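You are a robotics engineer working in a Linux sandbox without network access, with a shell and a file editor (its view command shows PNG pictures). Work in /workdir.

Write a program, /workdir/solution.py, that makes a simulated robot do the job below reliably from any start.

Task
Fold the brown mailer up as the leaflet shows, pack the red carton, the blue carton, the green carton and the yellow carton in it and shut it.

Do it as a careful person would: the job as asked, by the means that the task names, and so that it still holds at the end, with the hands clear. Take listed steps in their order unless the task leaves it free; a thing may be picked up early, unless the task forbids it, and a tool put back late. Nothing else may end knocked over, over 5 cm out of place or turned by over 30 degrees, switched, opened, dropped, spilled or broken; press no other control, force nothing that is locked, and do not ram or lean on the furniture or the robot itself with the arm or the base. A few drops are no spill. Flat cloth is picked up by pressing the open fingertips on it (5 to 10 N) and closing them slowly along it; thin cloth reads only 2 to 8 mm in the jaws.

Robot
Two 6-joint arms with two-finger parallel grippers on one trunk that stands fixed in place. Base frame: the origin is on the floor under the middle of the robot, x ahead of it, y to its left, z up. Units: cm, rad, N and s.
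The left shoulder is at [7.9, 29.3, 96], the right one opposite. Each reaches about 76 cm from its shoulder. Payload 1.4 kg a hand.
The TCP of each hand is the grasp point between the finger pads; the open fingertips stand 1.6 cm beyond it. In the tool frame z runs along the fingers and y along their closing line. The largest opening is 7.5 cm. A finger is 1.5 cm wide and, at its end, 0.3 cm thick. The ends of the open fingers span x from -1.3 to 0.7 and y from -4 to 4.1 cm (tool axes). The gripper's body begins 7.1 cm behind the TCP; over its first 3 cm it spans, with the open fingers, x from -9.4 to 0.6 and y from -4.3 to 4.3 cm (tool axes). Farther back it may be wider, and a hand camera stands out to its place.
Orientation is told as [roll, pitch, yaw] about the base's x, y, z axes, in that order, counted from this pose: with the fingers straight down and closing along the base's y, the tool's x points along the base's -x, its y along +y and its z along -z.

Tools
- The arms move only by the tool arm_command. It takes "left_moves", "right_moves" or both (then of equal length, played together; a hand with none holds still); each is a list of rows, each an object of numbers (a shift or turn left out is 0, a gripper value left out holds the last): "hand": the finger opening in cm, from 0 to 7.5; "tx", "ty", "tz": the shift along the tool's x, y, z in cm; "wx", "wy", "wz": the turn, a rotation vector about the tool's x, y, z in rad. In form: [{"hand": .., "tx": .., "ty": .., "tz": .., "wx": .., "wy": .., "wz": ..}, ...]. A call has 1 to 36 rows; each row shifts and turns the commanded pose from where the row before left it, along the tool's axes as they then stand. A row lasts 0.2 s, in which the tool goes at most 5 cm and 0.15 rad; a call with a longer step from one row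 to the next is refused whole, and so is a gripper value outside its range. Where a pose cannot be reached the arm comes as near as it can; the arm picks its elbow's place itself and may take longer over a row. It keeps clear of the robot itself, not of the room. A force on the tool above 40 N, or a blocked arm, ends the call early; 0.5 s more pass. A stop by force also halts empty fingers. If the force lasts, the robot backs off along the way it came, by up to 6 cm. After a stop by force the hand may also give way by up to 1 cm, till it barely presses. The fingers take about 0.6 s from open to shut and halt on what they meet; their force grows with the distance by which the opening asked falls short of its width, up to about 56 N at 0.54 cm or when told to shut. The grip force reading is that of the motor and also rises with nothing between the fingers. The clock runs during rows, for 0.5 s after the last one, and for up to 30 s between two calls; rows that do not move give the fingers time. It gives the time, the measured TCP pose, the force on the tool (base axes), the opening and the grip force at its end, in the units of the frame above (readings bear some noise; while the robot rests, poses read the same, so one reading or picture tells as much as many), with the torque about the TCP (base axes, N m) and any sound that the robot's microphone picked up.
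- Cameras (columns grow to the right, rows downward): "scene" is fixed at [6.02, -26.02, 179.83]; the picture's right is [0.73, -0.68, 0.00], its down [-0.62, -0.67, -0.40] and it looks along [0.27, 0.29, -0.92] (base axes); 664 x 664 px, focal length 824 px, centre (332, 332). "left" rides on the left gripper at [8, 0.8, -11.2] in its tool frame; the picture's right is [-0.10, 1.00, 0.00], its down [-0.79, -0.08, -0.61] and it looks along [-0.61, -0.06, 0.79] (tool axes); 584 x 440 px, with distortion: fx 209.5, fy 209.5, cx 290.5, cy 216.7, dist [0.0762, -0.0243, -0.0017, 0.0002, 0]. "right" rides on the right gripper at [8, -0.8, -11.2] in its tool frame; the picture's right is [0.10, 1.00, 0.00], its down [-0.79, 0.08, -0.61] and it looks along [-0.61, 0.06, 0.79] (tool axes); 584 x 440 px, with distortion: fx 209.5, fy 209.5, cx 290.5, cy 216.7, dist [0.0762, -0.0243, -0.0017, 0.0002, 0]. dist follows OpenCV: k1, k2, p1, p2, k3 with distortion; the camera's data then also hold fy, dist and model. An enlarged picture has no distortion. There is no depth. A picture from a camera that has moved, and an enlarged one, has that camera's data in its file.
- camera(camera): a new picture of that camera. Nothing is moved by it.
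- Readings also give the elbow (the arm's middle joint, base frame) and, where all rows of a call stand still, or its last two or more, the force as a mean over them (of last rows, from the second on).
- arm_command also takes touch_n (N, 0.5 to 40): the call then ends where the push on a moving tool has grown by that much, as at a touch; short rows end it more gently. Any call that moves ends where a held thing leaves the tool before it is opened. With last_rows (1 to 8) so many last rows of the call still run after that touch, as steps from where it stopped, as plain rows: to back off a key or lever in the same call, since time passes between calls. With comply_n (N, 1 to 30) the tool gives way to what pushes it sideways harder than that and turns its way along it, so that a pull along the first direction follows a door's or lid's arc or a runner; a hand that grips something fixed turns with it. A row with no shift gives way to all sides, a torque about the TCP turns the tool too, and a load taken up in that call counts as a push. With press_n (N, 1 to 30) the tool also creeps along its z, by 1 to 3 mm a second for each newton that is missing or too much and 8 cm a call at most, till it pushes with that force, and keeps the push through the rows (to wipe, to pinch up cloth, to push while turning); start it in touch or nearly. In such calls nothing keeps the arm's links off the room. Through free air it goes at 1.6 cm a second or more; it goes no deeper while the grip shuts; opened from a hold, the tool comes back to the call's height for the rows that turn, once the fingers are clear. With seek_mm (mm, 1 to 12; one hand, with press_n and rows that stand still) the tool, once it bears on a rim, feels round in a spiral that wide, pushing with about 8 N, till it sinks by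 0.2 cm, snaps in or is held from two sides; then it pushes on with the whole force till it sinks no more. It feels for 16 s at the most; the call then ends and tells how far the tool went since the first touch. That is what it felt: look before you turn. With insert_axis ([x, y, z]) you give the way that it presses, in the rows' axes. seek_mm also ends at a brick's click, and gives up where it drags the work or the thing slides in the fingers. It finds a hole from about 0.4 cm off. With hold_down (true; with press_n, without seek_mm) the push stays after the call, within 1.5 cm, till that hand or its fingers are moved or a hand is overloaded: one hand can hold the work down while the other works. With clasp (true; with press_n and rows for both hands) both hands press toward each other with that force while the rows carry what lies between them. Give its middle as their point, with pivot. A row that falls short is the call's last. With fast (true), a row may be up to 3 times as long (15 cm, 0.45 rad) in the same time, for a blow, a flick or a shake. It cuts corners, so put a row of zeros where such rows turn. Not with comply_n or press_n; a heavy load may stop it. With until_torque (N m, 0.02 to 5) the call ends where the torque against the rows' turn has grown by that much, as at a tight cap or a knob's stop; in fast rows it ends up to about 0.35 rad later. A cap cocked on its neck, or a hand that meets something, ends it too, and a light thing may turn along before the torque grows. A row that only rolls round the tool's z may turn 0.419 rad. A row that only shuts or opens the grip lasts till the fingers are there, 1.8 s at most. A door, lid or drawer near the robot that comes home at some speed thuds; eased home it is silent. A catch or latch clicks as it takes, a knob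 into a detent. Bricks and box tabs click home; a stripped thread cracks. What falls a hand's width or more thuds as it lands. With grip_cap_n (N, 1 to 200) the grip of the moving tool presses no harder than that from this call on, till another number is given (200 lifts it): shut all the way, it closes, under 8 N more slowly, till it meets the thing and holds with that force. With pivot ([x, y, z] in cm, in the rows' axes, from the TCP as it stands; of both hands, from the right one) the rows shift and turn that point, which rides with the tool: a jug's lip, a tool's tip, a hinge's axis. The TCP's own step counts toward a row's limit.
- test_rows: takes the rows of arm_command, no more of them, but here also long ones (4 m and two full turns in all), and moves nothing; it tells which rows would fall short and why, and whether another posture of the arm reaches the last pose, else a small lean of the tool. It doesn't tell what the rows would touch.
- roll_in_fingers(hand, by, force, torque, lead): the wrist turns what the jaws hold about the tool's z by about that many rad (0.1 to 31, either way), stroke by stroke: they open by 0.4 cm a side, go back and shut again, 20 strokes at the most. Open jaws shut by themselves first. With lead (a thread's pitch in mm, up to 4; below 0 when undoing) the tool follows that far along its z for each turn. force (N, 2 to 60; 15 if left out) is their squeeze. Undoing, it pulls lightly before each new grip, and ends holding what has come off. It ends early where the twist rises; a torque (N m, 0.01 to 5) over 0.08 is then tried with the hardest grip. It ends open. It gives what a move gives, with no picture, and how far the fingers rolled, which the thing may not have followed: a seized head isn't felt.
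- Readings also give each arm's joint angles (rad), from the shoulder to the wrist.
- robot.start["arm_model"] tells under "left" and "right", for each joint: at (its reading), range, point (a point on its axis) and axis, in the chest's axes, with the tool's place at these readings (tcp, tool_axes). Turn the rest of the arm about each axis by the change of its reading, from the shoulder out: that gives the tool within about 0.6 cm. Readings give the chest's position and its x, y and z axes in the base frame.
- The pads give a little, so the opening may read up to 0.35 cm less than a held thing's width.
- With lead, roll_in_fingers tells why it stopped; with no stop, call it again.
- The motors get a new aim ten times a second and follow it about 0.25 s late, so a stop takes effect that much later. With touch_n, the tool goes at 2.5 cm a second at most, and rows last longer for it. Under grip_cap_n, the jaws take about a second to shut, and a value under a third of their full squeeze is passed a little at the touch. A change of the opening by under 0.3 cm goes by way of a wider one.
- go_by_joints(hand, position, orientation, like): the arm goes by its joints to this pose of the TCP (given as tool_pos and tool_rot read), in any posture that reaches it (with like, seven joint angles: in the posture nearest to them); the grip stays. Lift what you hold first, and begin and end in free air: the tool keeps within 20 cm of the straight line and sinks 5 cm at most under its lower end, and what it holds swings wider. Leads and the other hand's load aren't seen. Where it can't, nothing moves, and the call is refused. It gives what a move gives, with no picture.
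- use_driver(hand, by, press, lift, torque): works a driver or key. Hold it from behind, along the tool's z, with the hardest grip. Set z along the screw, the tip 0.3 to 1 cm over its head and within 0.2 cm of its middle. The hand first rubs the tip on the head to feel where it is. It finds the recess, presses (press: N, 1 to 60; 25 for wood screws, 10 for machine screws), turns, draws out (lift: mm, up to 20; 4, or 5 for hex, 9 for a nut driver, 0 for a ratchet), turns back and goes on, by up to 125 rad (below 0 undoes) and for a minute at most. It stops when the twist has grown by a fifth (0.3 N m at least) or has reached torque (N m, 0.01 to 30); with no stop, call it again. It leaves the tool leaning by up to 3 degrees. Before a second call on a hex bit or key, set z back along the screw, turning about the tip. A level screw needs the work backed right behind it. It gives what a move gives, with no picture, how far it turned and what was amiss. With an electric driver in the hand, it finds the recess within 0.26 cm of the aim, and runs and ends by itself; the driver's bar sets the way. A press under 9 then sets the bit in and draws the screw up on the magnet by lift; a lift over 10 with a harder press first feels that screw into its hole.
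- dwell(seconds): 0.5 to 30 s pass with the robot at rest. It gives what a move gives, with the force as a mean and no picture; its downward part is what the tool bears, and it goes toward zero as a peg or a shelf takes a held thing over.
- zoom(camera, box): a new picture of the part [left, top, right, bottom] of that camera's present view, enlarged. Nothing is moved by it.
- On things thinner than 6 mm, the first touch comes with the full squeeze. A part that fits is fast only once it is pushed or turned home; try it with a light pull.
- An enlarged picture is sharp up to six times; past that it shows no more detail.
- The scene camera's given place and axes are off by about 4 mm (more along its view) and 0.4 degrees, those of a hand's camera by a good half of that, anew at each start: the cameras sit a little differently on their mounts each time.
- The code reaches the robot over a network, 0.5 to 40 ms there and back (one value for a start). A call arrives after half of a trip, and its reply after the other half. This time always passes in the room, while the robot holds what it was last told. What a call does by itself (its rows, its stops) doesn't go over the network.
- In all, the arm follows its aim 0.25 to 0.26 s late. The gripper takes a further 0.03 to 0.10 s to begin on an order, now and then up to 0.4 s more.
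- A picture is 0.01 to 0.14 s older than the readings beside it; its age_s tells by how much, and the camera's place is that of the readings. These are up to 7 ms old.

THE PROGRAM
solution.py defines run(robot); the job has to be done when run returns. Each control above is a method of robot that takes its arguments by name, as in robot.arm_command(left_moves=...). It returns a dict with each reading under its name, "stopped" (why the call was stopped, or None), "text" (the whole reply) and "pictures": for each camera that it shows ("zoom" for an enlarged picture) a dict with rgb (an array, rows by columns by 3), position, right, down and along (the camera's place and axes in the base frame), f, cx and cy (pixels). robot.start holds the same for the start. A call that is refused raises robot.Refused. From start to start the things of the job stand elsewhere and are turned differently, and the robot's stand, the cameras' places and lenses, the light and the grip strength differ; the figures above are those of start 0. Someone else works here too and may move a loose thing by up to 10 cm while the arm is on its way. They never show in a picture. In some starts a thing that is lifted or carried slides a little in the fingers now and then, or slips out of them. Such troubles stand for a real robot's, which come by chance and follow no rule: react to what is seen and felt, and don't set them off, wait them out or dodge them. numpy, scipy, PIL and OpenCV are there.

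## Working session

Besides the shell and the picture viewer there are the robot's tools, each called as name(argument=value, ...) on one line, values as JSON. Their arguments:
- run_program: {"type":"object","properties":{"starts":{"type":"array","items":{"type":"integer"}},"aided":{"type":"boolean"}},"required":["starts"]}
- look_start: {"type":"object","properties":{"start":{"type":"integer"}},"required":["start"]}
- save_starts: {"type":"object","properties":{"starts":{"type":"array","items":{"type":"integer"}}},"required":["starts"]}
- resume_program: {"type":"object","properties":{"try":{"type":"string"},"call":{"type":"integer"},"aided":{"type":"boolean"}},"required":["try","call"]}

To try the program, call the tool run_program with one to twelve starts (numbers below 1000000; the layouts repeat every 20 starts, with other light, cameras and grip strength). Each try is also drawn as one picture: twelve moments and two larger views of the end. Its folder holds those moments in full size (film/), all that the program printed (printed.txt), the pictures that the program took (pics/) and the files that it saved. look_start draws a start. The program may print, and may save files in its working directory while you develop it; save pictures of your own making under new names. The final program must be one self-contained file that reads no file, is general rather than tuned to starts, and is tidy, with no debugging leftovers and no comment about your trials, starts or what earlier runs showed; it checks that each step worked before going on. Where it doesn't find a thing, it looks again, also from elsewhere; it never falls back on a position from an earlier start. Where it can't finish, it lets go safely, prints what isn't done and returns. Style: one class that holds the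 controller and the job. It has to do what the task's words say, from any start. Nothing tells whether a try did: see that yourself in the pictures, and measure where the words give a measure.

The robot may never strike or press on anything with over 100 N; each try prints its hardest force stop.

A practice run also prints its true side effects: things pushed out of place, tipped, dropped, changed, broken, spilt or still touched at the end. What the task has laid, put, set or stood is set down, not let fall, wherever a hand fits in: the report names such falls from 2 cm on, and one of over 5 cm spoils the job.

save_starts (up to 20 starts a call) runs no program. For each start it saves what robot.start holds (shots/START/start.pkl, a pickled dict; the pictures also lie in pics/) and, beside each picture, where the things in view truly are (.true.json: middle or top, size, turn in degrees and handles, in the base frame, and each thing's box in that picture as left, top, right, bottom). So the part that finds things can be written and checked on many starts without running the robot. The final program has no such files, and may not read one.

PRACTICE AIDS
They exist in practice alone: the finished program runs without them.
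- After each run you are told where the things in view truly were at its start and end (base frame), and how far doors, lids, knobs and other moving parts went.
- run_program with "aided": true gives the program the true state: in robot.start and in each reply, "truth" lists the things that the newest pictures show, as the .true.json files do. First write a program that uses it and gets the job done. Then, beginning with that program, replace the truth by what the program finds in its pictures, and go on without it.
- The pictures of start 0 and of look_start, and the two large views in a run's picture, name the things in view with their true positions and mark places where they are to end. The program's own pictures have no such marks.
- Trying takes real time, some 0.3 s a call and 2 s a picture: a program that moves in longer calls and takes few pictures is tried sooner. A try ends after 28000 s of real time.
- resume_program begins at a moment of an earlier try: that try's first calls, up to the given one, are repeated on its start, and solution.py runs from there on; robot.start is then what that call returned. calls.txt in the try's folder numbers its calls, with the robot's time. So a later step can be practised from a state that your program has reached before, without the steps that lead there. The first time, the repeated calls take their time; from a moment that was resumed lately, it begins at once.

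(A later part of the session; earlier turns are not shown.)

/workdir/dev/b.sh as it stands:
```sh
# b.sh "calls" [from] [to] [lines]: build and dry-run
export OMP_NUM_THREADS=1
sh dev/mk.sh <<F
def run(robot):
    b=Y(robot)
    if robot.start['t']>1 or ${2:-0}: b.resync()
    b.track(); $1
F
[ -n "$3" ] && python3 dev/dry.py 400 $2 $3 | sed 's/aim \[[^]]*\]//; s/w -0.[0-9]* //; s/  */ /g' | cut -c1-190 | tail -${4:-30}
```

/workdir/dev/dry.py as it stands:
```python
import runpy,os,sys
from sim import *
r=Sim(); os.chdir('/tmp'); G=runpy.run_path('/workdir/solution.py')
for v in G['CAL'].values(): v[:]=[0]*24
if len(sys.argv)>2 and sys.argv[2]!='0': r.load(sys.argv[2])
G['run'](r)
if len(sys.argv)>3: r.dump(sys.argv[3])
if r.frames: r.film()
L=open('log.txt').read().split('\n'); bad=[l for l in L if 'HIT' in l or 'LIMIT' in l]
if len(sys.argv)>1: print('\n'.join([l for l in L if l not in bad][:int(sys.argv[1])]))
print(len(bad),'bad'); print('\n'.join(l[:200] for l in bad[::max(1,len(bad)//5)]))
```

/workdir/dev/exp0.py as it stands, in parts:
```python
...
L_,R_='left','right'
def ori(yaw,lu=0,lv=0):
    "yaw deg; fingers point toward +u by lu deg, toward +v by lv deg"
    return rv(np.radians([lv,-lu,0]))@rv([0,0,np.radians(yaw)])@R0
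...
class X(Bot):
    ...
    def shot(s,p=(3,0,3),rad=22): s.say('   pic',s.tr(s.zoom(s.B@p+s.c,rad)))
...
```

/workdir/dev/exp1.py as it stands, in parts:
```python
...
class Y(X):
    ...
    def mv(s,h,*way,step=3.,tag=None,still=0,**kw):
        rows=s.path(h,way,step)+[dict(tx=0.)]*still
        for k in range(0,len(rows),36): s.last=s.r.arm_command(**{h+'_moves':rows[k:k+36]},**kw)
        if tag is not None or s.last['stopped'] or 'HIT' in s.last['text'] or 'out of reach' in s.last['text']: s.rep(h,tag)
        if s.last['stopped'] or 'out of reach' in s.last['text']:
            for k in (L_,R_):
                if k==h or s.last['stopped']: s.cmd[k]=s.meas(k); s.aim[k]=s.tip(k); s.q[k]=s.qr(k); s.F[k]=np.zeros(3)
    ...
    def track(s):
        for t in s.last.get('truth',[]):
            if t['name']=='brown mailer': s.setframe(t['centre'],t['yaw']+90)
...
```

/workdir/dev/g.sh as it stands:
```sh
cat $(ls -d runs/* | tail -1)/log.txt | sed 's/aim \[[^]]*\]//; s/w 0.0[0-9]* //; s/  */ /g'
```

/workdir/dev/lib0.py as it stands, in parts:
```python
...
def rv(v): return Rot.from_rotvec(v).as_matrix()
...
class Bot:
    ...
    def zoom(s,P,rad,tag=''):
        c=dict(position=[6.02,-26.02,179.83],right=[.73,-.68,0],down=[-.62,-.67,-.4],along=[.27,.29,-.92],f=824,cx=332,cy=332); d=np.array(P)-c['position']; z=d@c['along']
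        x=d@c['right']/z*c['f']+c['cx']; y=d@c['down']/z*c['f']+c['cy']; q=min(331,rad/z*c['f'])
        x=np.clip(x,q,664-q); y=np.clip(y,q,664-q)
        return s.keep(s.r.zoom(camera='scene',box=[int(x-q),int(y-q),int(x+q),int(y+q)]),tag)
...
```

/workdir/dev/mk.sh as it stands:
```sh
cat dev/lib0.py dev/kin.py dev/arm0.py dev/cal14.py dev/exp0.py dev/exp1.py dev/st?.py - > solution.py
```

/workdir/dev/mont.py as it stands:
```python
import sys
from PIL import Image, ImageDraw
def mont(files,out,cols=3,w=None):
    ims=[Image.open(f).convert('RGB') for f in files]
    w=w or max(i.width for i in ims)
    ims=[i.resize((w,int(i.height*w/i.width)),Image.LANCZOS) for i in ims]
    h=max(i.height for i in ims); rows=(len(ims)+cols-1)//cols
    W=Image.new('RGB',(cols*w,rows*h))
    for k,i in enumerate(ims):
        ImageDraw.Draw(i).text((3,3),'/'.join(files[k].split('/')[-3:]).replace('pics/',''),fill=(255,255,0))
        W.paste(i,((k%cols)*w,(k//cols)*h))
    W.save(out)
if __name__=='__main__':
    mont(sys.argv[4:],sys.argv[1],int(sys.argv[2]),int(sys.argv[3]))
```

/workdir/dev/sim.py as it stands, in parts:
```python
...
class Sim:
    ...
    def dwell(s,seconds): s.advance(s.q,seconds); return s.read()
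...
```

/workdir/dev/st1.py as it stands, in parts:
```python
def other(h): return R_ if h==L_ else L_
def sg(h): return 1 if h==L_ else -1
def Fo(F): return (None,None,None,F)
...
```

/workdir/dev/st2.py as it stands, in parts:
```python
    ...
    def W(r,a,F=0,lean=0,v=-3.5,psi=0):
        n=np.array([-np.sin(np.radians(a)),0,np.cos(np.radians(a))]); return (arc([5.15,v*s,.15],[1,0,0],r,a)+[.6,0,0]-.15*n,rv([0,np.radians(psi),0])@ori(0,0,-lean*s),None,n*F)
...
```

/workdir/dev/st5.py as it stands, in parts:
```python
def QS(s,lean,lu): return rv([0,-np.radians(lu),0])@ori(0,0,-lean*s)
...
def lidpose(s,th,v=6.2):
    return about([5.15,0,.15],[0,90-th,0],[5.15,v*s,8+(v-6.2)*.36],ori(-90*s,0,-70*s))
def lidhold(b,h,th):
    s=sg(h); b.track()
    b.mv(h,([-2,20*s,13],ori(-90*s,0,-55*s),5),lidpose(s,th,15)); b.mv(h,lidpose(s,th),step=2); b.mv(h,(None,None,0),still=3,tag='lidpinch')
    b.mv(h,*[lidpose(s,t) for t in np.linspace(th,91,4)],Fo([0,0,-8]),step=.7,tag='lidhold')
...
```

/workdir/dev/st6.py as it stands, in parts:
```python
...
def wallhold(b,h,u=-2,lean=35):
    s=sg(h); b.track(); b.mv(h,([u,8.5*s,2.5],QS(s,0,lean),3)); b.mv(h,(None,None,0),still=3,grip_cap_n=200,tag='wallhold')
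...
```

View /workdir/start0/pics/000_scene.png

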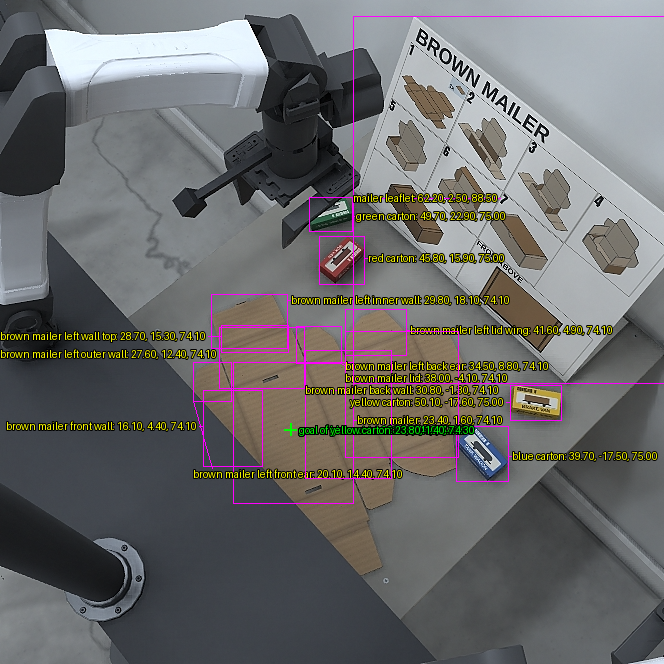

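```bash
cd /workdir; cat > dev/st7.py <<'E'
def lidframe(B,L=0):
    B=np.radians(B); a=B+np.radians(L); return np.array([5.15+5.5*np.cos(B),0,.15+5.5*np.sin(B)]),np.array([np.cos(a),0,np.sin(a)]),np.array([-np.sin(a),0,np.cos(a)])
def curl(H,out,n,r,a,O):
    c,s=np.cos(np.radians(a)),np.sin(np.radians(a)); off=.15+.35*max(c,0); x=r*c+off*s; y=r*s-off*c; back=min(y,np.interp(a,[90,130],[-.7,-.2]))
    return (H+x*out+(y+back)/2*n,O,y-back)
def run_(b,h,W,**k):
    for w in W:
        for _ in range(3):
            b.mv(h,w,**k)
            if not b.last['stopped']: break
def wing(b,h,top=175,B=84):
    s=sg(h); b.track(); H,d,n=lidframe(B); H=H+4*d+[0,7.72*s,0]; O=rv([0,np.radians(90-B),0])@ori(-90*s,0,-55*s); out=np.array([0,s,0]); W=lambda a:curl(H,out,n,3.1,a,O)
    b.mv(h,([0,20*s,14],O,0),(H+8*out-1.5*n,),(H+3.1*out-1.5*n,)); b.mv(h,*[W(a) for a in (0,25,50,75,100)],step=.8,tag='w100')
    run_(b,h,[W(a) for a in (125,150,165)],step=.8,tag='w'); b.mv(h,(W(177)[0],O,0),still=2,tag='flat')
def unwing(b,h,B=84):
    s=sg(h); p,O=b.aim[h]; b.mv(h,(p+[-.7,0,0],O,3),still=1); b.mv(h,(p-8*O[:,2]+[-.7,0,0],),step=1.5,tag='unwing')
def tuck(b,h,B=84):
    s=sg(h); b.track(); H,d,n=lidframe(B); H=H+9.9*d+[0,3*s,0]; O=rv([0,np.radians(90-B),0])@ori(-90*s,0,-15*s); W=lambda a:curl(H,d,n,3.5,a,O)
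    b.mv(h,([5,14*s,22],None,0),(H+7*d-2*n,O),(H+3.5*d-2*n,)); run_(b,h,[W(a) for a in (0,25,50,75,100,125,150,165)],step=.8,tag='t'); b.shot()
def stage7(b):
    wing(b,R_); b.shot(); p,O=b.aim[L_]; b.mv(L_,(None,None,3),still=2); b.mv(L_,(p+[-3,0,8],),([-4,18,14],)); wing(b,L_); unwing(b,R_); b.shot(); tuck(b,R_)
E
sh dev/b.sh "stage7(b)"; grep -n "def resync" -A3 dev/exp1.py | head -5
```

```text
40:    def resync(s):
41-        for h in (L_,R_):
42-            p,R=s.meas(h); s.last=s.r.go_by_joints(hand=h,position=[float(x) for x in p+[0,0,.3]],orientation=s.last[h+'_tool_rot']); s.cmd[h]=(p+[0,0,.3],R); s.aim[h]=s.tip(h)
43-    def ang(s,n):
```

resume_program(try="032_start14", call=174, aided=true)

```text
start 14: the program ran to its end; ended at 365 s after 30 calls; force stops 0; side effects: mailer lid is still touched; mailer left dust is still touched; mailer flap is still touched; picture: runs/033_start14/film.png
truly, at the start (base frame, cm): brown mailer middle [33.5, 0.3, 74.1], turned -83.0 degrees; red carton middle [50.5, 20.3, 75.0], turned -134.0 degrees; brown mailer inside top [33.9, 0.3, 74.3], turned -83.0 degrees; blue carton middle [49.8, -21.6, 75.0], turned 89.0 degrees; green carton middle [58.0, 20.4, 75.0], turned 83.0 degrees; yellow carton middle [55.6, -16.1, 75.0], turned -110.0 degrees; brown mailer right inner wall middle [35.6, -17.3, 74.1], turned to -0.0 degrees (shut 90.0, open 0.0); brown mailer left inner wall middle [31.3, 17.8, 74.1], turned to -0.0 degrees (shut 90.0, open 0.0); brown mailer right wall top middle [35.3, -14.3, 74.1], turned to -0.0 degrees (shut 90.0, open 0.0); brown mailer right front ear middle [27.1, -11.3, 74.1], turned to -0.0 degrees (shut 90.0, open 0.0); brown mailer left wall top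 middle [31.7, 14.8, 74.1], turned to -0.0 degrees (shut 90.0, open 0.0); brown mailer right outer wall middle [34.9, -11.3, 74.1], turned to -0.0 degrees (shut 90.0, open 0.0)
truly, at the end (base frame, cm): brown mailer middle [34.9, 0.7, 74.2], turned -94.0 degrees; red carton middle [50.9, 20.4, 75.0], turned -131.0 degrees; brown mailer inside top [35.3, 0.7, 74.4], turned -94.0 degrees; blue carton middle [50.5, -21.6, 75.0], turned 76.0 degrees; green carton middle [58.0, 20.4, 75.0], turned 83.0 degrees; brown mailer left lid wing middle [41.0, 6.1, 84.7], turned to 172.0 degrees (shut 90.0, open 0.0); brown mailer tuck flap middle [41.3, 0.3, 92.0], turned to 7.2 degrees (shut 90.0, open 0.0); brown mailer lid middle [40.9, 0.3, 84.6], turned to -1.5 degrees (shut 90.0, open 0.0); brown mailer left wall top middle [35.5, 9.2, 79.8], turned to 80.4 degrees (shut 90.0, open 0.0); brown mailer right lid wing middle [38.5, -6.8, 84.8], turned to 103.4 degrees (shut 90.0, open 0.0); brown mailer left inner wall middle [35.5, 8.9, 77.2], turned to 98.8 degrees (shut 90.0, open 0.0); brown mailer left outer wall middle [35.5, 9.6, 77.0], turned to 89.5 degrees (shut 90.0, open 0.0); brown mailer back wall middle [40.2, 0.4, 76.9], turned to 86.7 degrees (shut 90.0, open 0.0); brown mailer left front ear middle [32.5, 9.4, 76.9], turned to 89.4 degrees (shut 90.0, open 0.0); brown mailer right wall top middle [34.4, -7.8, 79.8], turned to 78.0 degrees (shut 90.0, open 0.0); brown mailer right back ear middle [37.4, -8.0, 76.9], turned to 89.4 degrees (shut 90.0, open 0.0)
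truly, parts that move: brown mailer right inner wall turns from 90 (shut) to 0 (open) degrees: -0 at the start, -0 to 101.5 on the way, 101.1 at the end; brown mailer left inner wall turns from 90 (shut) to 0 (open) degrees: -0 at the start, -0 to 99.3 on the way, 98.8 at the end; brown mailer right wall top turns from 90 (shut) to 0 (open) degrees: -0 at the start, -0.1 to 90 on the way, 78 at the end; brown mailer right front ear turns from 90 (shut) to 0 (open) degrees: -0 at the start, -0 to 90 on the way, 89.4 at the end; brown mailer left wall top turns from 90 (shut) to 0 (open) degrees: -0 at the start, -0 to 81.8 on the way, 80.4 at the end; brown mailer right outer wall turns from 90 (shut) to 0 (open) degrees: -0 at the start, -0 to 90.5 on the way, 89.6 at the end; brown mailer left front ear turns from 90 (shut) to 0 (open) degrees: 89.5 at the start, 89.4 to 89.9 on the way, 89.4 at the end; brown mailer left outer wall turns from 90 (shut) to 0 (open) degrees: 89.5 at the start, 89.5 to 90.4 on the way, 89.5 at the end
```

```bash
cd /workdir; sh dev/g.sh | sed 's/ [LR][fb]e=[0-9]*//g; s/ [LR][oti]=[0-9]*//g'; d=$(ls -d runs/* | tail -1); python3 dev/mont.py dev/m.png 3 400 $d/pics/*zoom.png
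```

```text
w100 330.3 r at [ 5.18 -7.96 9.31] F [ 3.7 -3.8 -0.6] w 3.66 box[34.9 0.5 0.2] 0/0 Rw=86 F=89
w 331.2 r at [ 4.86 -6.62 9.31] F [-2. -3.8 -0.7] w 2.94 box[35. 0.7 0.2] 0/0 Rw=117 B~88 Lid=1
w 332.7 r at [ 5.33 -5.56 9.41] F [-5.2 -2.5 0.1] w 1.7 box[35.2 0.8 0.2] 1/0 Rw=145 B~86
w 333.9 r at [ 5.73 -5.27 9.45] F [-3.7 -2.7 1.1] w 1.14 box[35.2 0.8 0.2] 1/0 Rw=160 B~85 Lid=-2 F=89
flat 335.6 r at [ 5.92 -5.13 9.42] F [-5.2 -5.1 3. ] w 0.5 box[35.2 0.9 0.2] 1/0 Rw=172 B~85 Lid=-1 F=89
 pic box[35.2 0.9 0.2] 1/0 Rw=172 B~85 Lid=-1 F=89
w100 345.6 l at [5.1 7.87 9.16] F [ 3.8 3.2 -2. ] w 3.65 box[35. 1.4 0.3] -1/1 Rw=172 Lw=84 B~93 Lid=-2
w 346.6 l at [4.93 6.63 9.19] F [ 0.4 3.2 -1. ] w 2.85 box[35.3 1.4 0.3] -2/1 Rw=172 Lw=117 B~90 Lid=-2
w 347.5 l at [5.21 5.8 9.27] F [-3.8 4. 0.3] w 1.85 box[35.6 1.5 0.3] -3/1 Rw=172 Lw=139 B~87 Lid=-1
w 348.7 l at [5.84 5.24 9.3 ] F [-4.7 1.8 1. ] w 1.13 box[35.8 1.5 0.3] -4/2 Lw=161 Rw=172 B~83
flat 350.4 l at [5.88 5.19 9.25] F [-1. 4.9 4.6] w 0.5 box[35.7 1.3 0.4] -3/3 Lw=172 Rw=172 B~83
unwing 353.6 r at [ 6.11 -12.63 13.82] F [ 0.8 0.7 -1.5] w 2.96 box[36.2 0.4 0.6] 0/2 Lw=172 Rw=103 B~79 B=86
 pic box[36.2 0.4 0.6] 0/2 Lw=172 Rw=103 B~79 B=86
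LIMIT right [ 8.73 -4.83 22.18] -4
LIMIT right [ 9.48 -3. 22.22] -9
LIMIT right [ 9.3 -3. 20.48] -7
LIMIT right [ 9.11 -3. 18.74] -5
LIMIT right [ 8.42 -3. 18.81] -4
t 357.3 r at [ 7.93 -3.01 18.62] F [6.7 2.8 1.3] w 0.2 box[36.2 0.3 0.7] 1/2 Lw=172 B~84 Rw=103 B=86
t 358.6 r at [ 7.74 -3.15 18.63] F [-0.1 -2.2 -2.1] w 1.78 box[35.9 0.2 0.7] 0/2 Lw=172 T=6 B~88 B=86 Rw=103
t 359.5 r at [ 7.61 -3.19 18.2 ] F [ 6.3 -0.5 3.8] w 3.15 box[35.2 0.7 0.4] -2/2 Lw=172 T=6 B~94 B=86 Rw=103
t 360.4 r at [ 7.76 -3.07 17.18] F [ 9.9 -0.3 9.4] w 4.01 box[35. 0.8 0.3] -4/2 Lw=172 T=7 B~97 B=86 Rw=103
t 361.6 r at [ 8.01 -2.88 15.91] F [11.1 -0.8 12.6] w 3.93 box[34.8 0.8 0.3] -4/1 Lw=172 T=7 B~99 Rw=103 B=86
t 362.5 r at [ 8.12 -2.77 14.71] F [ 8.9 -2.5 13. ] w 3.13 box[34.8 0.8 0.2] -4/1 Lw=172 T=7 B~100 Rw=103 B=86
t 363.5 r at [ 7.75 -2.96 13.78] F [ 3.5 -2.2 15.6] w 2.01 box[34.8 0.8 0.2] -5/1 Lw=172 T=7 B~100 Rw=103 B=86
t 364.7 r at [ 7.71 -3.02 12.64] F [ 0. -4.3 5.6] w 1.21 box[34.9 0.7 0.2] -4/1 Lw=172 T=7 B~99 Rw=103 B=86
 pic box[34.9 0.7 0.2] -4/1 Lw=172 T=7 B~99 Rw=103 B=86
```

View /workdir/dev/m.png

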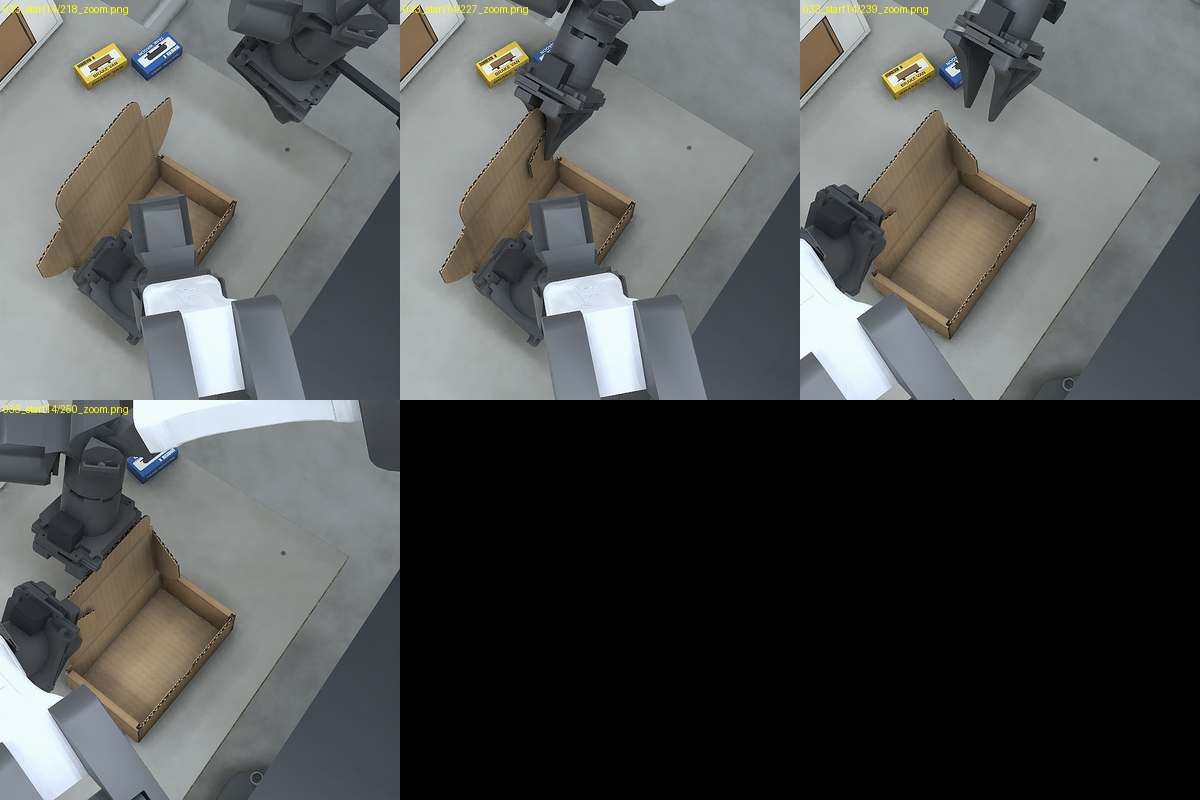

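```bash
cd /workdir; cat >> dev/st7.py <<'E'
def wing(b,h,top=158,B=84):
    s=sg(h); b.track(); H,d,n=lidframe(B); H=H+4*d+[0,7.72*s,0]; O=rv([0,np.radians(90-B),0])@ori(-90*s,0,-72*s); out=np.array([0,s,0]); W=lambda a:curl(H,out,n,3.1,a,O)
    b.mv(h,(H+10*out+[0,0,3],O,0),(H+8*out-1.5*n,),(H+3.1*out-1.5*n,)); b.mv(h,*[W(a) for a in (0,25,50,75,100)],step=.8,tag='w100')
    run_(b,h,[W(a) for a in (125,145,top+5)],step=.8,tag='w'); b.mv(h,W(125),W(90),(W(90)[0]+8*out+[0,0,3],),step=1.5,tag='unwing')
def tuck(b,h,B=90,top=177):
    s=sg(h); b.track(); H,d,n=lidframe(B); H=H+9.9*d+[0,3*s,0]; O=rv([0,np.radians(90-B),0])@ori(-90*s,0,-25*s); W=lambda a:curl(H,d,n,3.5,a,O)
    b.mv(h,([3,16*s,20],O,0),(H+6*d-1.5*n+[0,5*s,0],),(H+3.5*d-1.5*n,)); b.mv(h,*[W(a) for a in (0,25,50,75,100)],step=.8,tag='t100'); run_(b,h,[W(a) for a in np.linspace(100,top,4)[1:]],step=.8,tag='t')
    if top>170: b.mv(h,(None,None,0),still=2,tag='flat')
    b.mv(h,W(min(top,130)),W(90),(W(90)[0]+[0,5*s,3],),([3,16*s,18],),step=1.5,tag='untuck')
def shut(b,h):
    o=other(h); s=sg(h); b.track(); O=ori(-90*s,0,-25*s); P=lambda a,r=9,x=.35:(lambda H,d,n:H+r*d-x*n)(*lidframe(87,a+3))
    b.mv(h,([7,14*s,18],O,0),([8.5,3*s,18],),([8,0,14.5],)); 
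    for a in (0,20,40,55,65,75,85,90): b.mv(h,(P(a),),step=1,tag='lid%d'%a)
    b.mv(h,Fo([0,0,-8]),still=2,tag='press'); b.mv(h,(P(85),None,None,0),(P(70),),(P(45),),([0,15*s,15],),step=1,tag='off'); b.shot()
def stage7(b):
    lidhold(b,R_,84); p,O=b.aim[L_]; b.mv(L_,(None,None,3),still=2); b.mv(L_,(p+[-3,0,8],),([-4,18,14],)); tuck(b,L_); wing(b,L_,B=90); b.shot()
    b.mv(L_,([-5,16,12],QS(1,0,35),3),([-5,8.5,9],)); wallhold(b,L_,-3); b.mv(R_,Fo(0),(None,None,3),still=2); b.mv(R_,lidpose(-1,88,16)); wing(b,R_)
    p,O=b.aim[L_]; b.mv(L_,(None,None,3),still=2); b.mv(L_,(p+[-3,0,7],),([-2,13,10],ori(-90,0,-55),0)); b.track(); b.mv(L_,([1,8.6,7],)); b.mv(L_,([1,8.6,5.9],),Fo([0,0,-14]),step=.5,tag='top'); shut(b,R_)
E
sh dev/b.sh "stage7(b)"; cat > dev/h.sh <<'E'
sh dev/g.sh | sed 's/ [LR][fb]e=[0-9]*//g; s/ [LR][oti]=[0-9]*//g'; d=$(ls -d runs/* | tail -1); python3 dev/mont.py dev/m.png ${1:-3} ${2:-330} $(ls $d/pics/*zoom.png | tail -n +2)
E
```

```text
(no output)
```

resume_program(try="032_start14", call=174, aided=true)

```text
start 14: the program ran to its end; ended at 407 s after 49 calls; force stops 0; side effects: mailer left dust is still touched; mailer left roll is still touched; picture: runs/034_start14/film.png
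truly, at the start (base frame, cm): brown mailer middle [33.5, 0.3, 74.1], turned -83.0 degrees; red carton middle [50.5, 20.3, 75.0], turned -134.0 degrees; brown mailer inside top [33.9, 0.3, 74.3], turned -83.0 degrees; blue carton middle [49.8, -21.6, 75.0], turned 89.0 degrees; green carton middle [58.0, 20.4, 75.0], turned 83.0 degrees; yellow carton middle [55.6, -16.1, 75.0], turned -110.0 degrees; brown mailer right inner wall middle [35.6, -17.3, 74.1], turned to -0.0 degrees (shut 90.0, open 0.0); brown mailer left inner wall middle [31.3, 17.8, 74.1], turned to -0.0 degrees (shut 90.0, open 0.0); brown mailer right wall top middle [35.3, -14.3, 74.1], turned to -0.0 degrees (shut 90.0, open 0.0); brown mailer right front ear middle [27.1, -11.3, 74.1], turned to -0.0 degrees (shut 90.0, open 0.0); brown mailer left wall top middle [31.7, 14.8, 74.1], turned to -0.0 degrees (shut 90.0, open 0.0); brown mailer right outer wall middle [34.9, -11.3, 74.1], turned to -0.0 degrees (shut 90.0, open 0.0)
truly, at the end (base frame, cm): brown mailer middle [33.5, 0.9, 74.1], turned -97.0 degrees; red carton middle [50.9, 20.4, 75.0], turned -131.0 degrees; brown mailer inside top [33.9, 0.9, 74.3], turned -97.0 degrees; blue carton middle [50.5, -21.6, 75.0], turned 76.0 degrees; green carton middle [58.0, 20.4, 75.0], turned 83.0 degrees; yellow carton middle [55.6, -16.1, 75.0], turned -110.0 degrees; brown mailer left wall top middle [34.6, 9.3, 79.6], turned to 90.9 degrees (shut 90.0, open 0.0); brown mailer left lid wing middle [34.3, 8.6, 81.4], turned to 90.6 degrees (shut 90.0, open 0.0); brown mailer left outer wall middle [34.6, 9.7, 76.9], turned to 90.0 degrees (shut 90.0, open 0.0); brown mailer left inner wall middle [34.5, 9.0, 77.0], turned to 88.4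 degrees (shut 90.0, open 0.0); brown mailer left front ear middle [31.7, 9.7, 76.8], turned to 89.5 degrees (shut 90.0, open 0.0); brown mailer right lid wing middle [33.6, -8.8, 83.2], turned to -9.2 degrees (shut 90.0, open 0.0); brown mailer lid middle [34.7, 0.8, 82.9], turned to 47.9 degrees (shut 90.0, open 0.0); brown mailer back wall middle [38.5, 0.3, 76.9], turned to 91.4 degrees (shut 90.0, open 0.0); brown mailer front wall middle [28.4, 1.6, 76.9], turned to 89.6 degrees (shut 90.0, open 0.0); brown mailer tuck flap middle [29.0, 1.5, 87.5], turned to 7.8 degrees (shut 90.0, open 0.0)
truly, parts that move: brown mailer right inner wall turns from 90 (shut) to 0 (open) degrees: -0 at the start, -0 to 101.4 on the way, 100.9 at the end; brown mailer left inner wall turns from 90 (shut) to 0 (open) degrees: -0 at the start, -0 to 99.3 on the way, 88.4 at the end; brown mailer right wall top turns from 90 (shut) to 0 (open) degrees: -0 at the start, -0 to 95.1 on the way, 95.1 at the end; brown mailer right front ear turns from 90 (shut) to 0 (open) degrees: -0 at the start, -0 to -0 on the way, -0 at the end; brown mailer left wall top turns from 90 (shut) to 0 (open) degrees: -0 at the start, -0 to 90.9 on the way, 90.9 at the end; brown mailer right outer wall turns from 90 (shut) to 0 (open) degrees: -0 at the start, -0 to 89.6 on the way, 89.6 at the end; brown mailer left front ear turns from 90 (shut) to 0 (open) degrees: 89.5 at the start, 89.4 to 90 on the way, 89.5 at the end; brown mailer left outer wall turns from 90 (shut) to 0 (open) degrees: 90 at the start, 89.5 to 90.4 on the way, 90 at the end
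```

```bash
cd /workdir; sh dev/h.sh
```

```text
lidpinch 330.8 r at [ 5.93 -6.22 8.33] F [-1.2 -0.3 1.5] w 0.22 box[35.1 0.3 0.2] 0/0 B~85
lidhold 332.6 r at [ 5.23 -6.32 8.11] F [ 2.6 -0.6 9.5] w 0.22 box[35.1 0.3 0.2] 0/1 B~88 Lid=5
t100 342.6 l at [ 6.16 2.42 16.22] F [6.1 1.4 7.9] w 3.98 box[34.8 0.2 0.2] 2/0 T=18 B~90 Lid=7 B=87 F=89
t 343.5 l at [ 6.06 2.33 14.75] F [ 4.6 2. 10.7] w 3.12 box[34.8 0.2 0.2] 2/0 T=21 B~90 Lid=7 B=87
t 344.4 l at [ 6.07 2.41 13.35] F [2. 0.8 8.3] w 1.99 box[34.8 0.2 0.2] 2/0 T=23 B~90 Lid=6 B=87
t 345.4 l at [ 5.93 2.62 12.64] F [-1.2 1.6 6.8] w 0.53 box[34.8 0.2 0.1] 2/0 B~90 Lid=6 T=19 B=87
flat 346.7 l at [ 5.83 2.63 12.55] F [-1.5 2.5 5. ] box[34.8 0.2 0.1] 2/0 B~90 Lid=6 T=21 B=87
untuck 350.1 l at [ 3.28 16.08 17.95] F [ 3.7 -1.3 -0.1] w 4.24 box[34.6 0.5 0.2] 1/0 Rw=1 B~95 B=90 T=7 F=89
w100 355.2 l at [3.8 7.63 9.32] F [ 3.3 2.7 -2. ] w 3.66 box[34.6 0.4 0.2] 1/0 Lw=96 Rw=1 B~90
w 356.3 l at [3.75 6.29 9.54] F [ 1.8 2.8 -1.9] w 2.88 box[34.7 0.4 0.2] 1/1 Lw=123 B~89
w 357.3 l at [4.16 5.59 9.54] F [-2.9 2.5 1.1] w 2.06 box[34.8 0.4 0.2] 1/0 Lw=142 B~88
w 358.5 l at [4.76 5. 9.61] F [-1.6 1.6 0.4] w 1.01 box[34.8 0.4 0.2] 0/1 Lw=166 B~88
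unwing 360.9 l at [ 4.39 15.86 12.56] F [-3.1 -1.7 0.5] w 3.81 box[34.8 0.4 0.2] 0/1 B~88 B=91 Lw=86 T=7
 pic box[34.8 0.4 0.2] 0/1 B~88 B=91 Lw=86 T=7
None 365.8 l at [-4.5 8.61 7.01] F [0.2 0.2 1.3] w 2.98 ["left hand out of reach, approached as far as the arm can: row 2 (row 2: the arm would meet the robot's body; short by 2.3 cm and 0.0 rad)"] box[34.8 0.4 0.2] 0/1 B~90
wallhold 367.3 l at [-4.52 8.53 6.96] F [-1. 0.8 1.4] box[34.8 0.4 0.2] 0/1 B~89
w100 374.3 r at [ 4.61 -7.48 9.58] F [ 3.9 -2. -2.4] w 3.63 box[33.6 0.9 0.1] -7/0 Lw=86 F=89 B~106
w 375.8 r at [ 4.8 -6.15 9.75] F [ 3.4 -1.1 -2.2] w 2.87 box[33.5 0.9 0.1] -7/0 B~107 Lw=86 F=89
w 376.7 r at [ 5.04 -5.36 9.83] F [-3.3 -0.3 0.4] w 2.05 box[33.5 0.9 0.1] -7/0 B~107 Lw=86 F=89
w 378.0 r at [ 5.55 -4.82 9.78] F [-3.6 0.3 1.5] w 1.26 box[33.5 0.9 0.1] -7/0 B~107 Lw=86 F=89
unwing 380.3 r at [ 5.17 -15.83 12.78] F [-3.5 2.5 1.5] w 3.86 box[33.5 0.9 0.1] -7/0 Lw=86 F=89 B~107 B=91
top 388.5 l at [1.05 8.42 5.77] F [ 0.3 -0.5 17.6] box[33.5 0.9 0.1] -7/0 Lw=86 B~91 B=90 F=89
lid0 392.8 r at [ 5.62 -0.16 14.44] F [3.5 3. 0.9] box[33.5 0.9 0.1] -7/0 T=7 Lw=86 B~91 Lid=3 B=91
lid20 394.1 r at [ 3.14 -0.09 14.14] F [5.8 1.8 1. ] box[33.5 0.9 0.2] -7/0 T=8 Lw=89 B~91 Lid=12 B=91
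lid40 395.5 r at [ 0.63 0. 12.87] F [4.5 1.7 1.4] ['heard: click'] box[33.5 0.9 0.1] -7/0 Lw=95 T=8 B~91 Lid=31 B=91
lid55 396.6 r at [-1.17 0.17 11.31] F [4.4 2.9 1.8] box[33.5 0.9 0.1] -7/0 Lw=98 T=8 B~91 Lid=47 Rw=-7
lid65 397.6 r at [-2.01 0.24 10.09] F [2.8 0.8 3.5] box[33.5 0.9 0.1] -7/0 Lw=103 T=8 B~91 Lid=57 F=89 Rw=-10
lid75 398.5 r at [-2.64 0.22 8.8 ] F [ 1.4 -1.4 4.3] box[33.5 0.9 0.1] -7/0 Lw=101 B~91 Lid=67 T=8 F=89
lid85 399.4 r at [-3.13 0.2 7.21] F [ 2.1 -0.7 3.8] box[33.5 0.9 0.1] -7/0 Lw=88 B~91 Lid=79 T=8 F=89
lid90 400.2 r at [-3.2 0.18 6.35] F [1.2 0.9 3.8] box[33.5 0.9 0.1] -7/0 B~91 Lid=85 Lw=88 T=8 F=89
press 401.5 r at [-3.2 0.06 5.96] F [1.1 1.4 6.5] box[33.5 0.9 0.1] -7/0 B~91 Lid=87 Lw=88 T=7 F=89
off 407.1 r at [ 0.27 -15.06 15.05] F [3.1 1.4 0.3] box[33.5 0.9 0.1] -7/0 Lw=90 Rw=-9 B~91 Lid=47 B=91 F=89
 pic box[33.5 0.9 0.1] -7/0 Lw=90 Rw=-9 B~91 Lid=47 B=91 F=89
```

View /workdir/dev/m.png

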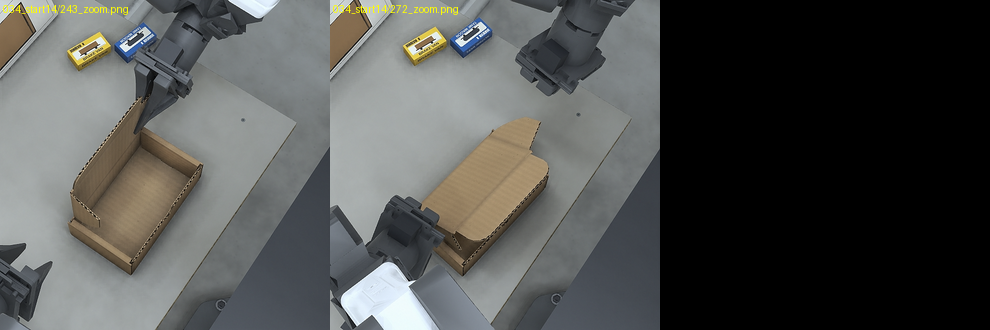

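```bash
cd /workdir; cat >> dev/st7.py <<'E'
def curl(H,out,n,r,a,O,F=0):
    c,s=np.cos(np.radians(a)),np.sin(np.radians(a)); off=.15+.35*max(c,0); x=r*c+off*s; y=r*s-off*c; back=min(y,np.interp(a,[90,130],[-.7,-.2]))
    return (H+x*out+(y+back)/2*n,O,y-back,F*(c*n*np.interp(a,[110,140],[1,.3])-s*out))
def tuck(b,h,B=90,top=177):
    s=sg(h); b.track(); H,d,n=lidframe(B); H=H+9.9*d+[0,3*s,0]; O=rv([0,np.radians(90-B),0])@ori(-90*s,0,-25*s); W=lambda a,F=0:curl(H,d,n,3.6,a,O,F)
    b.mv(h,([3,16*s,20],O,0),(H+6*d-1.5*n+[0,5*s,0],),(H+3.5*d-1.5*n,)); b.mv(h,*[W(a,5) for a in (0,25,50)],step=.8,tag='t50'); b.mv(h,*[W(a,4) for a in (75,100)],step=.8,tag='t100'); run_(b,h,[W(a,4) for a in np.linspace(100,top,4)[1:]],step=.8,tag='t')
    if top>170: b.mv(h,(None,None,0,0),still=2,tag='flat')
    b.mv(h,W(min(top,130)),W(90),(W(90)[0]+[0,5*s,3],),([3,16*s,18],),step=1.5,tag='untuck')
def wingpinch(b,h,B=90):
    s=sg(h); b.track(); H,d,n=lidframe(B); H=H+4*d+[0,7.72*s,0]; O=rv([0,np.radians(90-B),0])@ori(-90*s,0,-72*s); out=np.array([0,s,0]); W=lambda a:curl(H,out,n,3.1,a,O,2.5)
    b.mv(h,(H+10*out+[0,0,3],O,0),(H+8*out-1.5*n,),(H+3.1*out-1.5*n,)); b.mv(h,*[W(a) for a in (0,25,50,75,100)],step=.8,tag='w100')
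    run_(b,h,[W(a) for a in (125,150,165)],step=.8); b.mv(h,(W(177)[0],O,0,0),still=2,tag='flat')
def stage7(b):
    lidhold(b,R_,84); p,O=b.aim[L_]; b.mv(L_,(None,None,3),still=2); b.mv(L_,(p+[-3,0,8],),([-4,18,14],)); tuck(b,L_); b.shot(); wingpinch(b,L_)
    b.mv(R_,Fo(0),(None,None,3),still=2); b.mv(R_,lidpose(-1,88,16)); wing(b,R_,162,90); unwing(b,L_); b.shot()
    b.mv(L_,([-2,15,10],ori(-90,0,-55),0)); b.track(); b.mv(L_,([1,8.6,7],)); b.mv(L_,([1,8.6,5.9],),Fo([0,0,-14]),step=.5,tag='top'); shut(b,R_)
E
sh dev/b.sh "stage7(b)"
```

```text
(no output)
```

resume_program(try="032_start14", call=174, aided=true)

```text
start 14: the program ran to its end; ended at 400 s after 49 calls; force stops 0; side effects: mailer left roll is still touched; picture: runs/035_start14/film.png
truly, at the start (base frame, cm): brown mailer middle [33.5, 0.3, 74.1], turned -83.0 degrees; red carton middle [50.5, 20.3, 75.0], turned -134.0 degrees; brown mailer inside top [33.9, 0.3, 74.3], turned -83.0 degrees; blue carton middle [49.8, -21.6, 75.0], turned 89.0 degrees; green carton middle [58.0, 20.4, 75.0], turned 83.0 degrees; yellow carton middle [55.6, -16.1, 75.0], turned -110.0 degrees; brown mailer right inner wall middle [35.6, -17.3, 74.1], turned to -0.0 degrees (shut 90.0, open 0.0); brown mailer left inner wall middle [31.3, 17.8, 74.1], turned to -0.0 degrees (shut 90.0, open 0.0); brown mailer right wall top middle [35.3, -14.3, 74.1], turned to -0.0 degrees (shut 90.0, open 0.0); brown mailer right front ear middle [27.1, -11.3, 74.1], turned to -0.0 degrees (shut 90.0, open 0.0); brown mailer left wall top middle [31.7, 14.8, 74.1], turned to -0.0 degrees (shut 90.0, open 0.0); brown mailer right outer wall middle [34.9, -11.3, 74.1], turned to -0.0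 degrees (shut 90.0, open 0.0)
truly, at the end (base frame, cm): brown mailer middle [35.6, -1.0, 74.2], turned -90.0 degrees; red carton middle [50.9, 20.4, 75.0], turned -131.0 degrees; blue carton middle [50.5, -21.6, 75.0], turned 76.0 degrees; green carton middle [58.0, 20.4, 75.0], turned 83.0 degrees; yellow carton middle [55.6, -16.1, 75.0], turned -110.0 degrees; brown mailer left wall top middle [35.6, 7.5, 79.7], turned to 80.4 degrees (shut 90.0, open 0.0); brown mailer left lid wing middle [35.6, 6.3, 81.6], turned to 103.2 degrees (shut 90.0, open 0.0); brown mailer left outer wall middle [35.6, 7.8, 76.9], turned to 90.4 degrees (shut 90.0, open 0.0); brown mailer left inner wall middle [35.6, 7.1, 77.1], turned to 98.7 degrees (shut 90.0, open 0.0); brown mailer left front ear middle [32.7, 7.5, 76.8], turned to 89.8 degrees (shut 90.0, open 0.0); brown mailer right lid wing middle [37.1, -10.7, 83.3], turned to -8.3 degrees (shut 90.0, open 0.0); brown mailer lid middle [36.9, -1.0, 83.0], turned to 46.4 degrees (shut 90.0, open 0.0); brown mailer back wall middle [40.7, -1.0, 76.9], turned to 91.4 degrees (shut 90.0, open 0.0); brown mailer tuck flap middle [31.2, -1.0, 85.0], turned to 76.1 degrees (shut 90.0, open 0.0); brown mailer front wall middle [30.4, -1.0, 76.9], turned to 90.0 degrees (shut 90.0, open 0.0); brown mailer right wall top middle [35.6, -9.5, 79.6], turned to 95.0 degrees (shut 90.0, open 0.0)
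truly, parts that move: brown mailer right inner wall turns from 90 (shut) to 0 (open) degrees: -0 at the start, -0 to 101.4 on the way, 101.3 at the end; brown mailer left inner wall turns from 90 (shut) to 0 (open) degrees: -0 at the start, -0 to 99.4 on the way, 98.7 at the end; brown mailer right wall top turns from 90 (shut) to 0 (open) degrees: -0 at the start, -0 to 95.1 on the way, 95 at the end; brown mailer right front ear turns from 90 (shut) to 0 (open) degrees: -0 at the start, -0 to -0 on the way, -0 at the end; brown mailer left wall top turns from 90 (shut) to 0 (open) degrees: -0 at the start, -0 to 81.3 on the way, 80.4 at the end; brown mailer right outer wall turns from 90 (shut) to 0 (open) degrees: -0 at the start, -0 to 89.6 on the way, 89.6 at the end; brown mailer left front ear turns from 90 (shut) to 0 (open) degrees: 89.5 at the start, 89.4 to 89.8 on the way, 89.8 at the end; brown mailer left outer wall turns from 90 (shut) to 0 (open) degrees: 90 at the start, 89.5 to 90.4 on the way, 90.4 at the end
```

```bash
cd /workdir; sh dev/h.sh
```

```text
lidpinch 330.8 r at [ 5.92 -6.19 8.29] F [-2. -0.8 1.9] w 0.18 box[35.1 0.3 0.2] 0/0 B~85
lidhold 332.8 r at [ 5.22 -6.28 8.09] F [1.7 0.2 7.8] w 0.18 box[35.1 0.3 0.2] 0/1 B~88 Lid=4
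t50 341.9 l at [ 4.17 3.12 18.06] F [7.1 0.2 7.7] w 3.22 box[34.7 0.1 0.2] 3/0 T=29 B~92 Lid=6 B=88 F=89
t100 343.5 l at [ 3.65 3.1 15.3 ] F [0.5 0.6 7.6] w 4.12 box[34.6 0.1 0.2] 3/0 T=98 B~93 Lid=5 B=88
t 344.6 l at [ 3.42 3.34 13.38] F [0.7 0.9 3.8] w 3.32 box[34.9 0.3 0.2] 1/0 T=127 B~89 Lid=4 B=88
t 345.6 l at [ 4.2 3.25 12.58] F [-3.4 1.5 5.2] w 1.93 box[34.9 0.3 0.2] 1/0 T=152 B~89 Lid=4 B=88
t 347.0 l at [ 4.84 3.2 12.44] F [-4.9 2.8 10. ] w 0.64 box[34.9 0.3 0.2] 1/0 T=172 B~89 Lid=4 B=88
flat 348.2 l at [ 4.72 3.11 12.42] F [-0.2 0.7 12.4] w 0.58 box[34.9 0.3 0.2] 1/1 T=172 B~89 Lid=4 B=88
untuck 351.5 l at [ 3.08 16.07 17.86] F [ 4.1 -1.6 -0.1] w 4.28 box[35. 0.3 0.2] 0/1 B~88 Lid=4 B=88 T=95 F=89
 pic box[35. 0.3 0.2] 0/1 B~88 Lid=4 B=88 T=95 F=89
w100 356.6 l at [3.49 7.35 9.54] F [ 2.8 2.8 -4.2] w 3.68 box[35. 0.2 0.2] 0/1 Lw=98 B~88 Lid=3
flat 361.1 l at [4.95 4.7 9.76] F [-5.9 5.8 4.7] w 0.58 box[35. 0.2 0.2] 0/1 Lw=172 B~87 Lid=3 T=95
w100 368.3 r at [ 3.74 -7.38 9.5 ] F [ 0.8 -0.9 -1.9] w 3.59 box[35.1 -0.4 0.2] 2/0 Lw=172 B~88 T=95
w 369.2 r at [ 3.87 -6.17 9.62] F [-0.1 -1. 0.9] w 2.91 box[34.9 -0.3 0.2] 2/1 Lw=172 B~90 T=95
w 370.2 r at [ 4.13 -5.36 9.74] F [-2.9 -1.1 2. ] w 2.06 box[34.8 -0.4 0.2] 2/1 Lw=172 B~91 T=95
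w 371.4 r at [ 4.9 -4.87 9.76] F [-2.4 -4.6 3.8] w 1.06 box[34.8 -0.3 0.2] 2/0 Lw=172 B~91 T=95
unwing 374.0 r at [ 4.28 -15.89 12.56] F [-2.8 2.7 2.1] w 3.78 box[35. -0.4 0.2] 3/0 Lw=172 B~89 T=95 B=88
unwing 376.7 l at [ 5.2 12.6 11.92] F [-2.3 -1. -0.9] w 2.94 box[35.6 -1. 0.1] 0/0 Lw=103
 pic box[35.6 -1. 0.1] 0/0 Lw=103
top 380.9 l at [0.97 8.69 5.75] F [-2.2 1.3 17.2] box[35.6 -1. 0.1] 0/0 Lw=103 B~88 B=88
lid0 385.2 r at [ 5.67 -0.08 14.4 ] F [4.8 2. 0.3] box[35.6 -1. 0.1] 0/0 T=95 Lw=103 B~88 Lid=2 B=88
lid20 386.6 r at [ 3.27 -0.1 14.12] F [6.1 1.8 1.1] box[35.6 -1. 0.1] 0/0 T=95 Lw=103 B~91 Lid=12 B=91
lid40 387.9 r at [ 0.63 0.01 12.79] F [5.9 1.4 1.5] box[35.6 -1. 0.1] 0/0 Lw=103 T=95 B~91 Lid=31 Rw=-1 B=91
lid55 389.1 r at [-1.16 0.14 11.28] F [4.4 2.6 1. ] ['heard: click'] box[35.6 -1. 0.1] 0/0 Lw=103 T=95 B~91 Lid=48 Rw=-7
lid65 390.0 r at [-2. 0.27 10.11] F [ 2. -0.5 2.2] box[35.6 -1. 0.1] 0/0 Lw=103 T=95 B~91 Lid=57 F=89 Rw=-10
lid75 390.9 r at [-2.64 0.25 8.84] F [ 1. -1.2 3.3] box[35.6 -1. 0.1] 0/0 Lw=103 B~91 Lid=67 T=92 F=89
lid85 391.9 r at [-3.09 0.23 7.28] F [-0.1 0.6 5.6] box[35.6 -1. 0.1] 0/0 Lw=103 B~91 Lid=78 T=78 F=89
lid90 392.6 r at [-3.19 0.22 6.67] F [-0.5 -0.7 8.7] box[35.6 -1. 0.1] 0/0 B~91 Lid=82 Lw=103 T=64 F=89
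press 394.0 r at [-3.21 0.1 6.29] F [ 0. -0.6 11.2] box[35.6 -1. 0.1] 0/0 B~91 Lid=84 Lw=103 T=52 F=89
off 399.7 r at [ 0.15 -15.16 14.9 ] F [2.8 0.9 0.2] box[35.6 -1. 0.2] 0/0 Lw=103 Rw=-8 B~91 Lid=46 B=91 T=76
 pic box[35.6 -1. 0.2] 0/0 Lw=103 Rw=-8 B~91 Lid=46 B=91 T=76
```

View /workdir/dev/m.png

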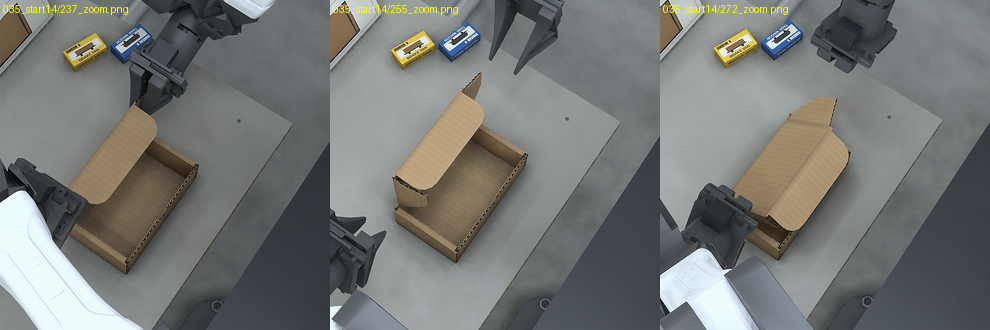

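```bash
cd /workdir; grep -n "361.1" runs/035_start14/calls.txt; sed -i 's/(H+8\*out-1.5\*n,),(H+3.1\*out-1.5\*n,)/(H+8*out-3*n,),(H+3.1*out-3*n,)/' dev/st7.py; cat >> dev/st7.py <<'E'
def pads(P,Q,z,sign):
    g=np.linalg.norm(Q-P); y=(Q-P)/g*sign; z=np.array(z,float); z-=y*(z@y); z/=np.linalg.norm(z)
    return (P+Q)/2,np.array([np.cross(y,z),y,z]).T,min(g,7.5)
def shut(b,h):
    o=other(h); s=sg(h); b.track(); O=ori(-90*s,0,-25*s); P=lambda a,r=9,x=.35:(lambda H,d,n:H+r*d-x*n)(*lidframe(91,a-1))
    b.mv(h,([7,14*s,18],O,0),([8.5,3*s,18],),([8,0,14.5],)); b.mv(h,*[(P(a),) for a in (0,20,40,55,62)],step=1,tag='lid62')
    def W(a,rq,rp,T,free=0):
        H,d,n=lidframe(91,a-1); c,si=np.cos(np.radians(T)),np.sin(np.radians(T)); K=H+9.9*d+[0,2*s,0]; Q=K-rq*d-.15*n; A=K+rp*(c*d+si*n)-.15*(c*n-si*d)
        if free: A=np.array([-6,2*s,Q[2]-.4])
        return (*pads(A,Q,O[:,2],s),2*n)
    b.mv(h,(P(45,9,1),),(P(20,9,2)+[0,0,2],),(W(25,3,3.5,70)[0]+[0,0,4],*W(25,3,3.5,70)[1:3]),tag='rest')
    run_(b,h,[W(*w) for w in ((25,3,3.5,70),(35,3.3,3.2,85),(45,3.5,2.8,100),(55,3.5,2.5,114),(62,3.5,2.5,114),(68,3.5,2.5,114),(73,3.5,2.3,112),(73,3.5,0,0,1),(82,3.5,0,0,1),(90,3.5,0,0,1))],step=.7,tag='c')
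    b.mv(h,Fo([0,0,-10]),still=2,tag='press'); b.mv(h,(b.aim[h][0]+[0,0,2],None,None,0),([0,2*s,14],),([0,15*s,15],),step=1,tag='off'); b.shot(); b.last=b.r.dwell(seconds=30); b.shot()
def stage7(b):
    b.mv(R_,Fo(0),(None,None,3),still=2); b.mv(R_,lidpose(-1,88,16)); wing(b,R_,162,90); unwing(b,L_); b.shot()
    b.mv(L_,([-2,15,10],ori(-90,0,-55),0)); b.track(); b.mv(L_,([1,8.5,7],)); b.mv(L_,([1,8.5,5.9],),Fo([0,0,-14]),step=.5,tag='top'); shut(b,R_)
E
sh dev/b.sh "stage7(b)"
```

```text
197:197 361.1 s arm_command
```

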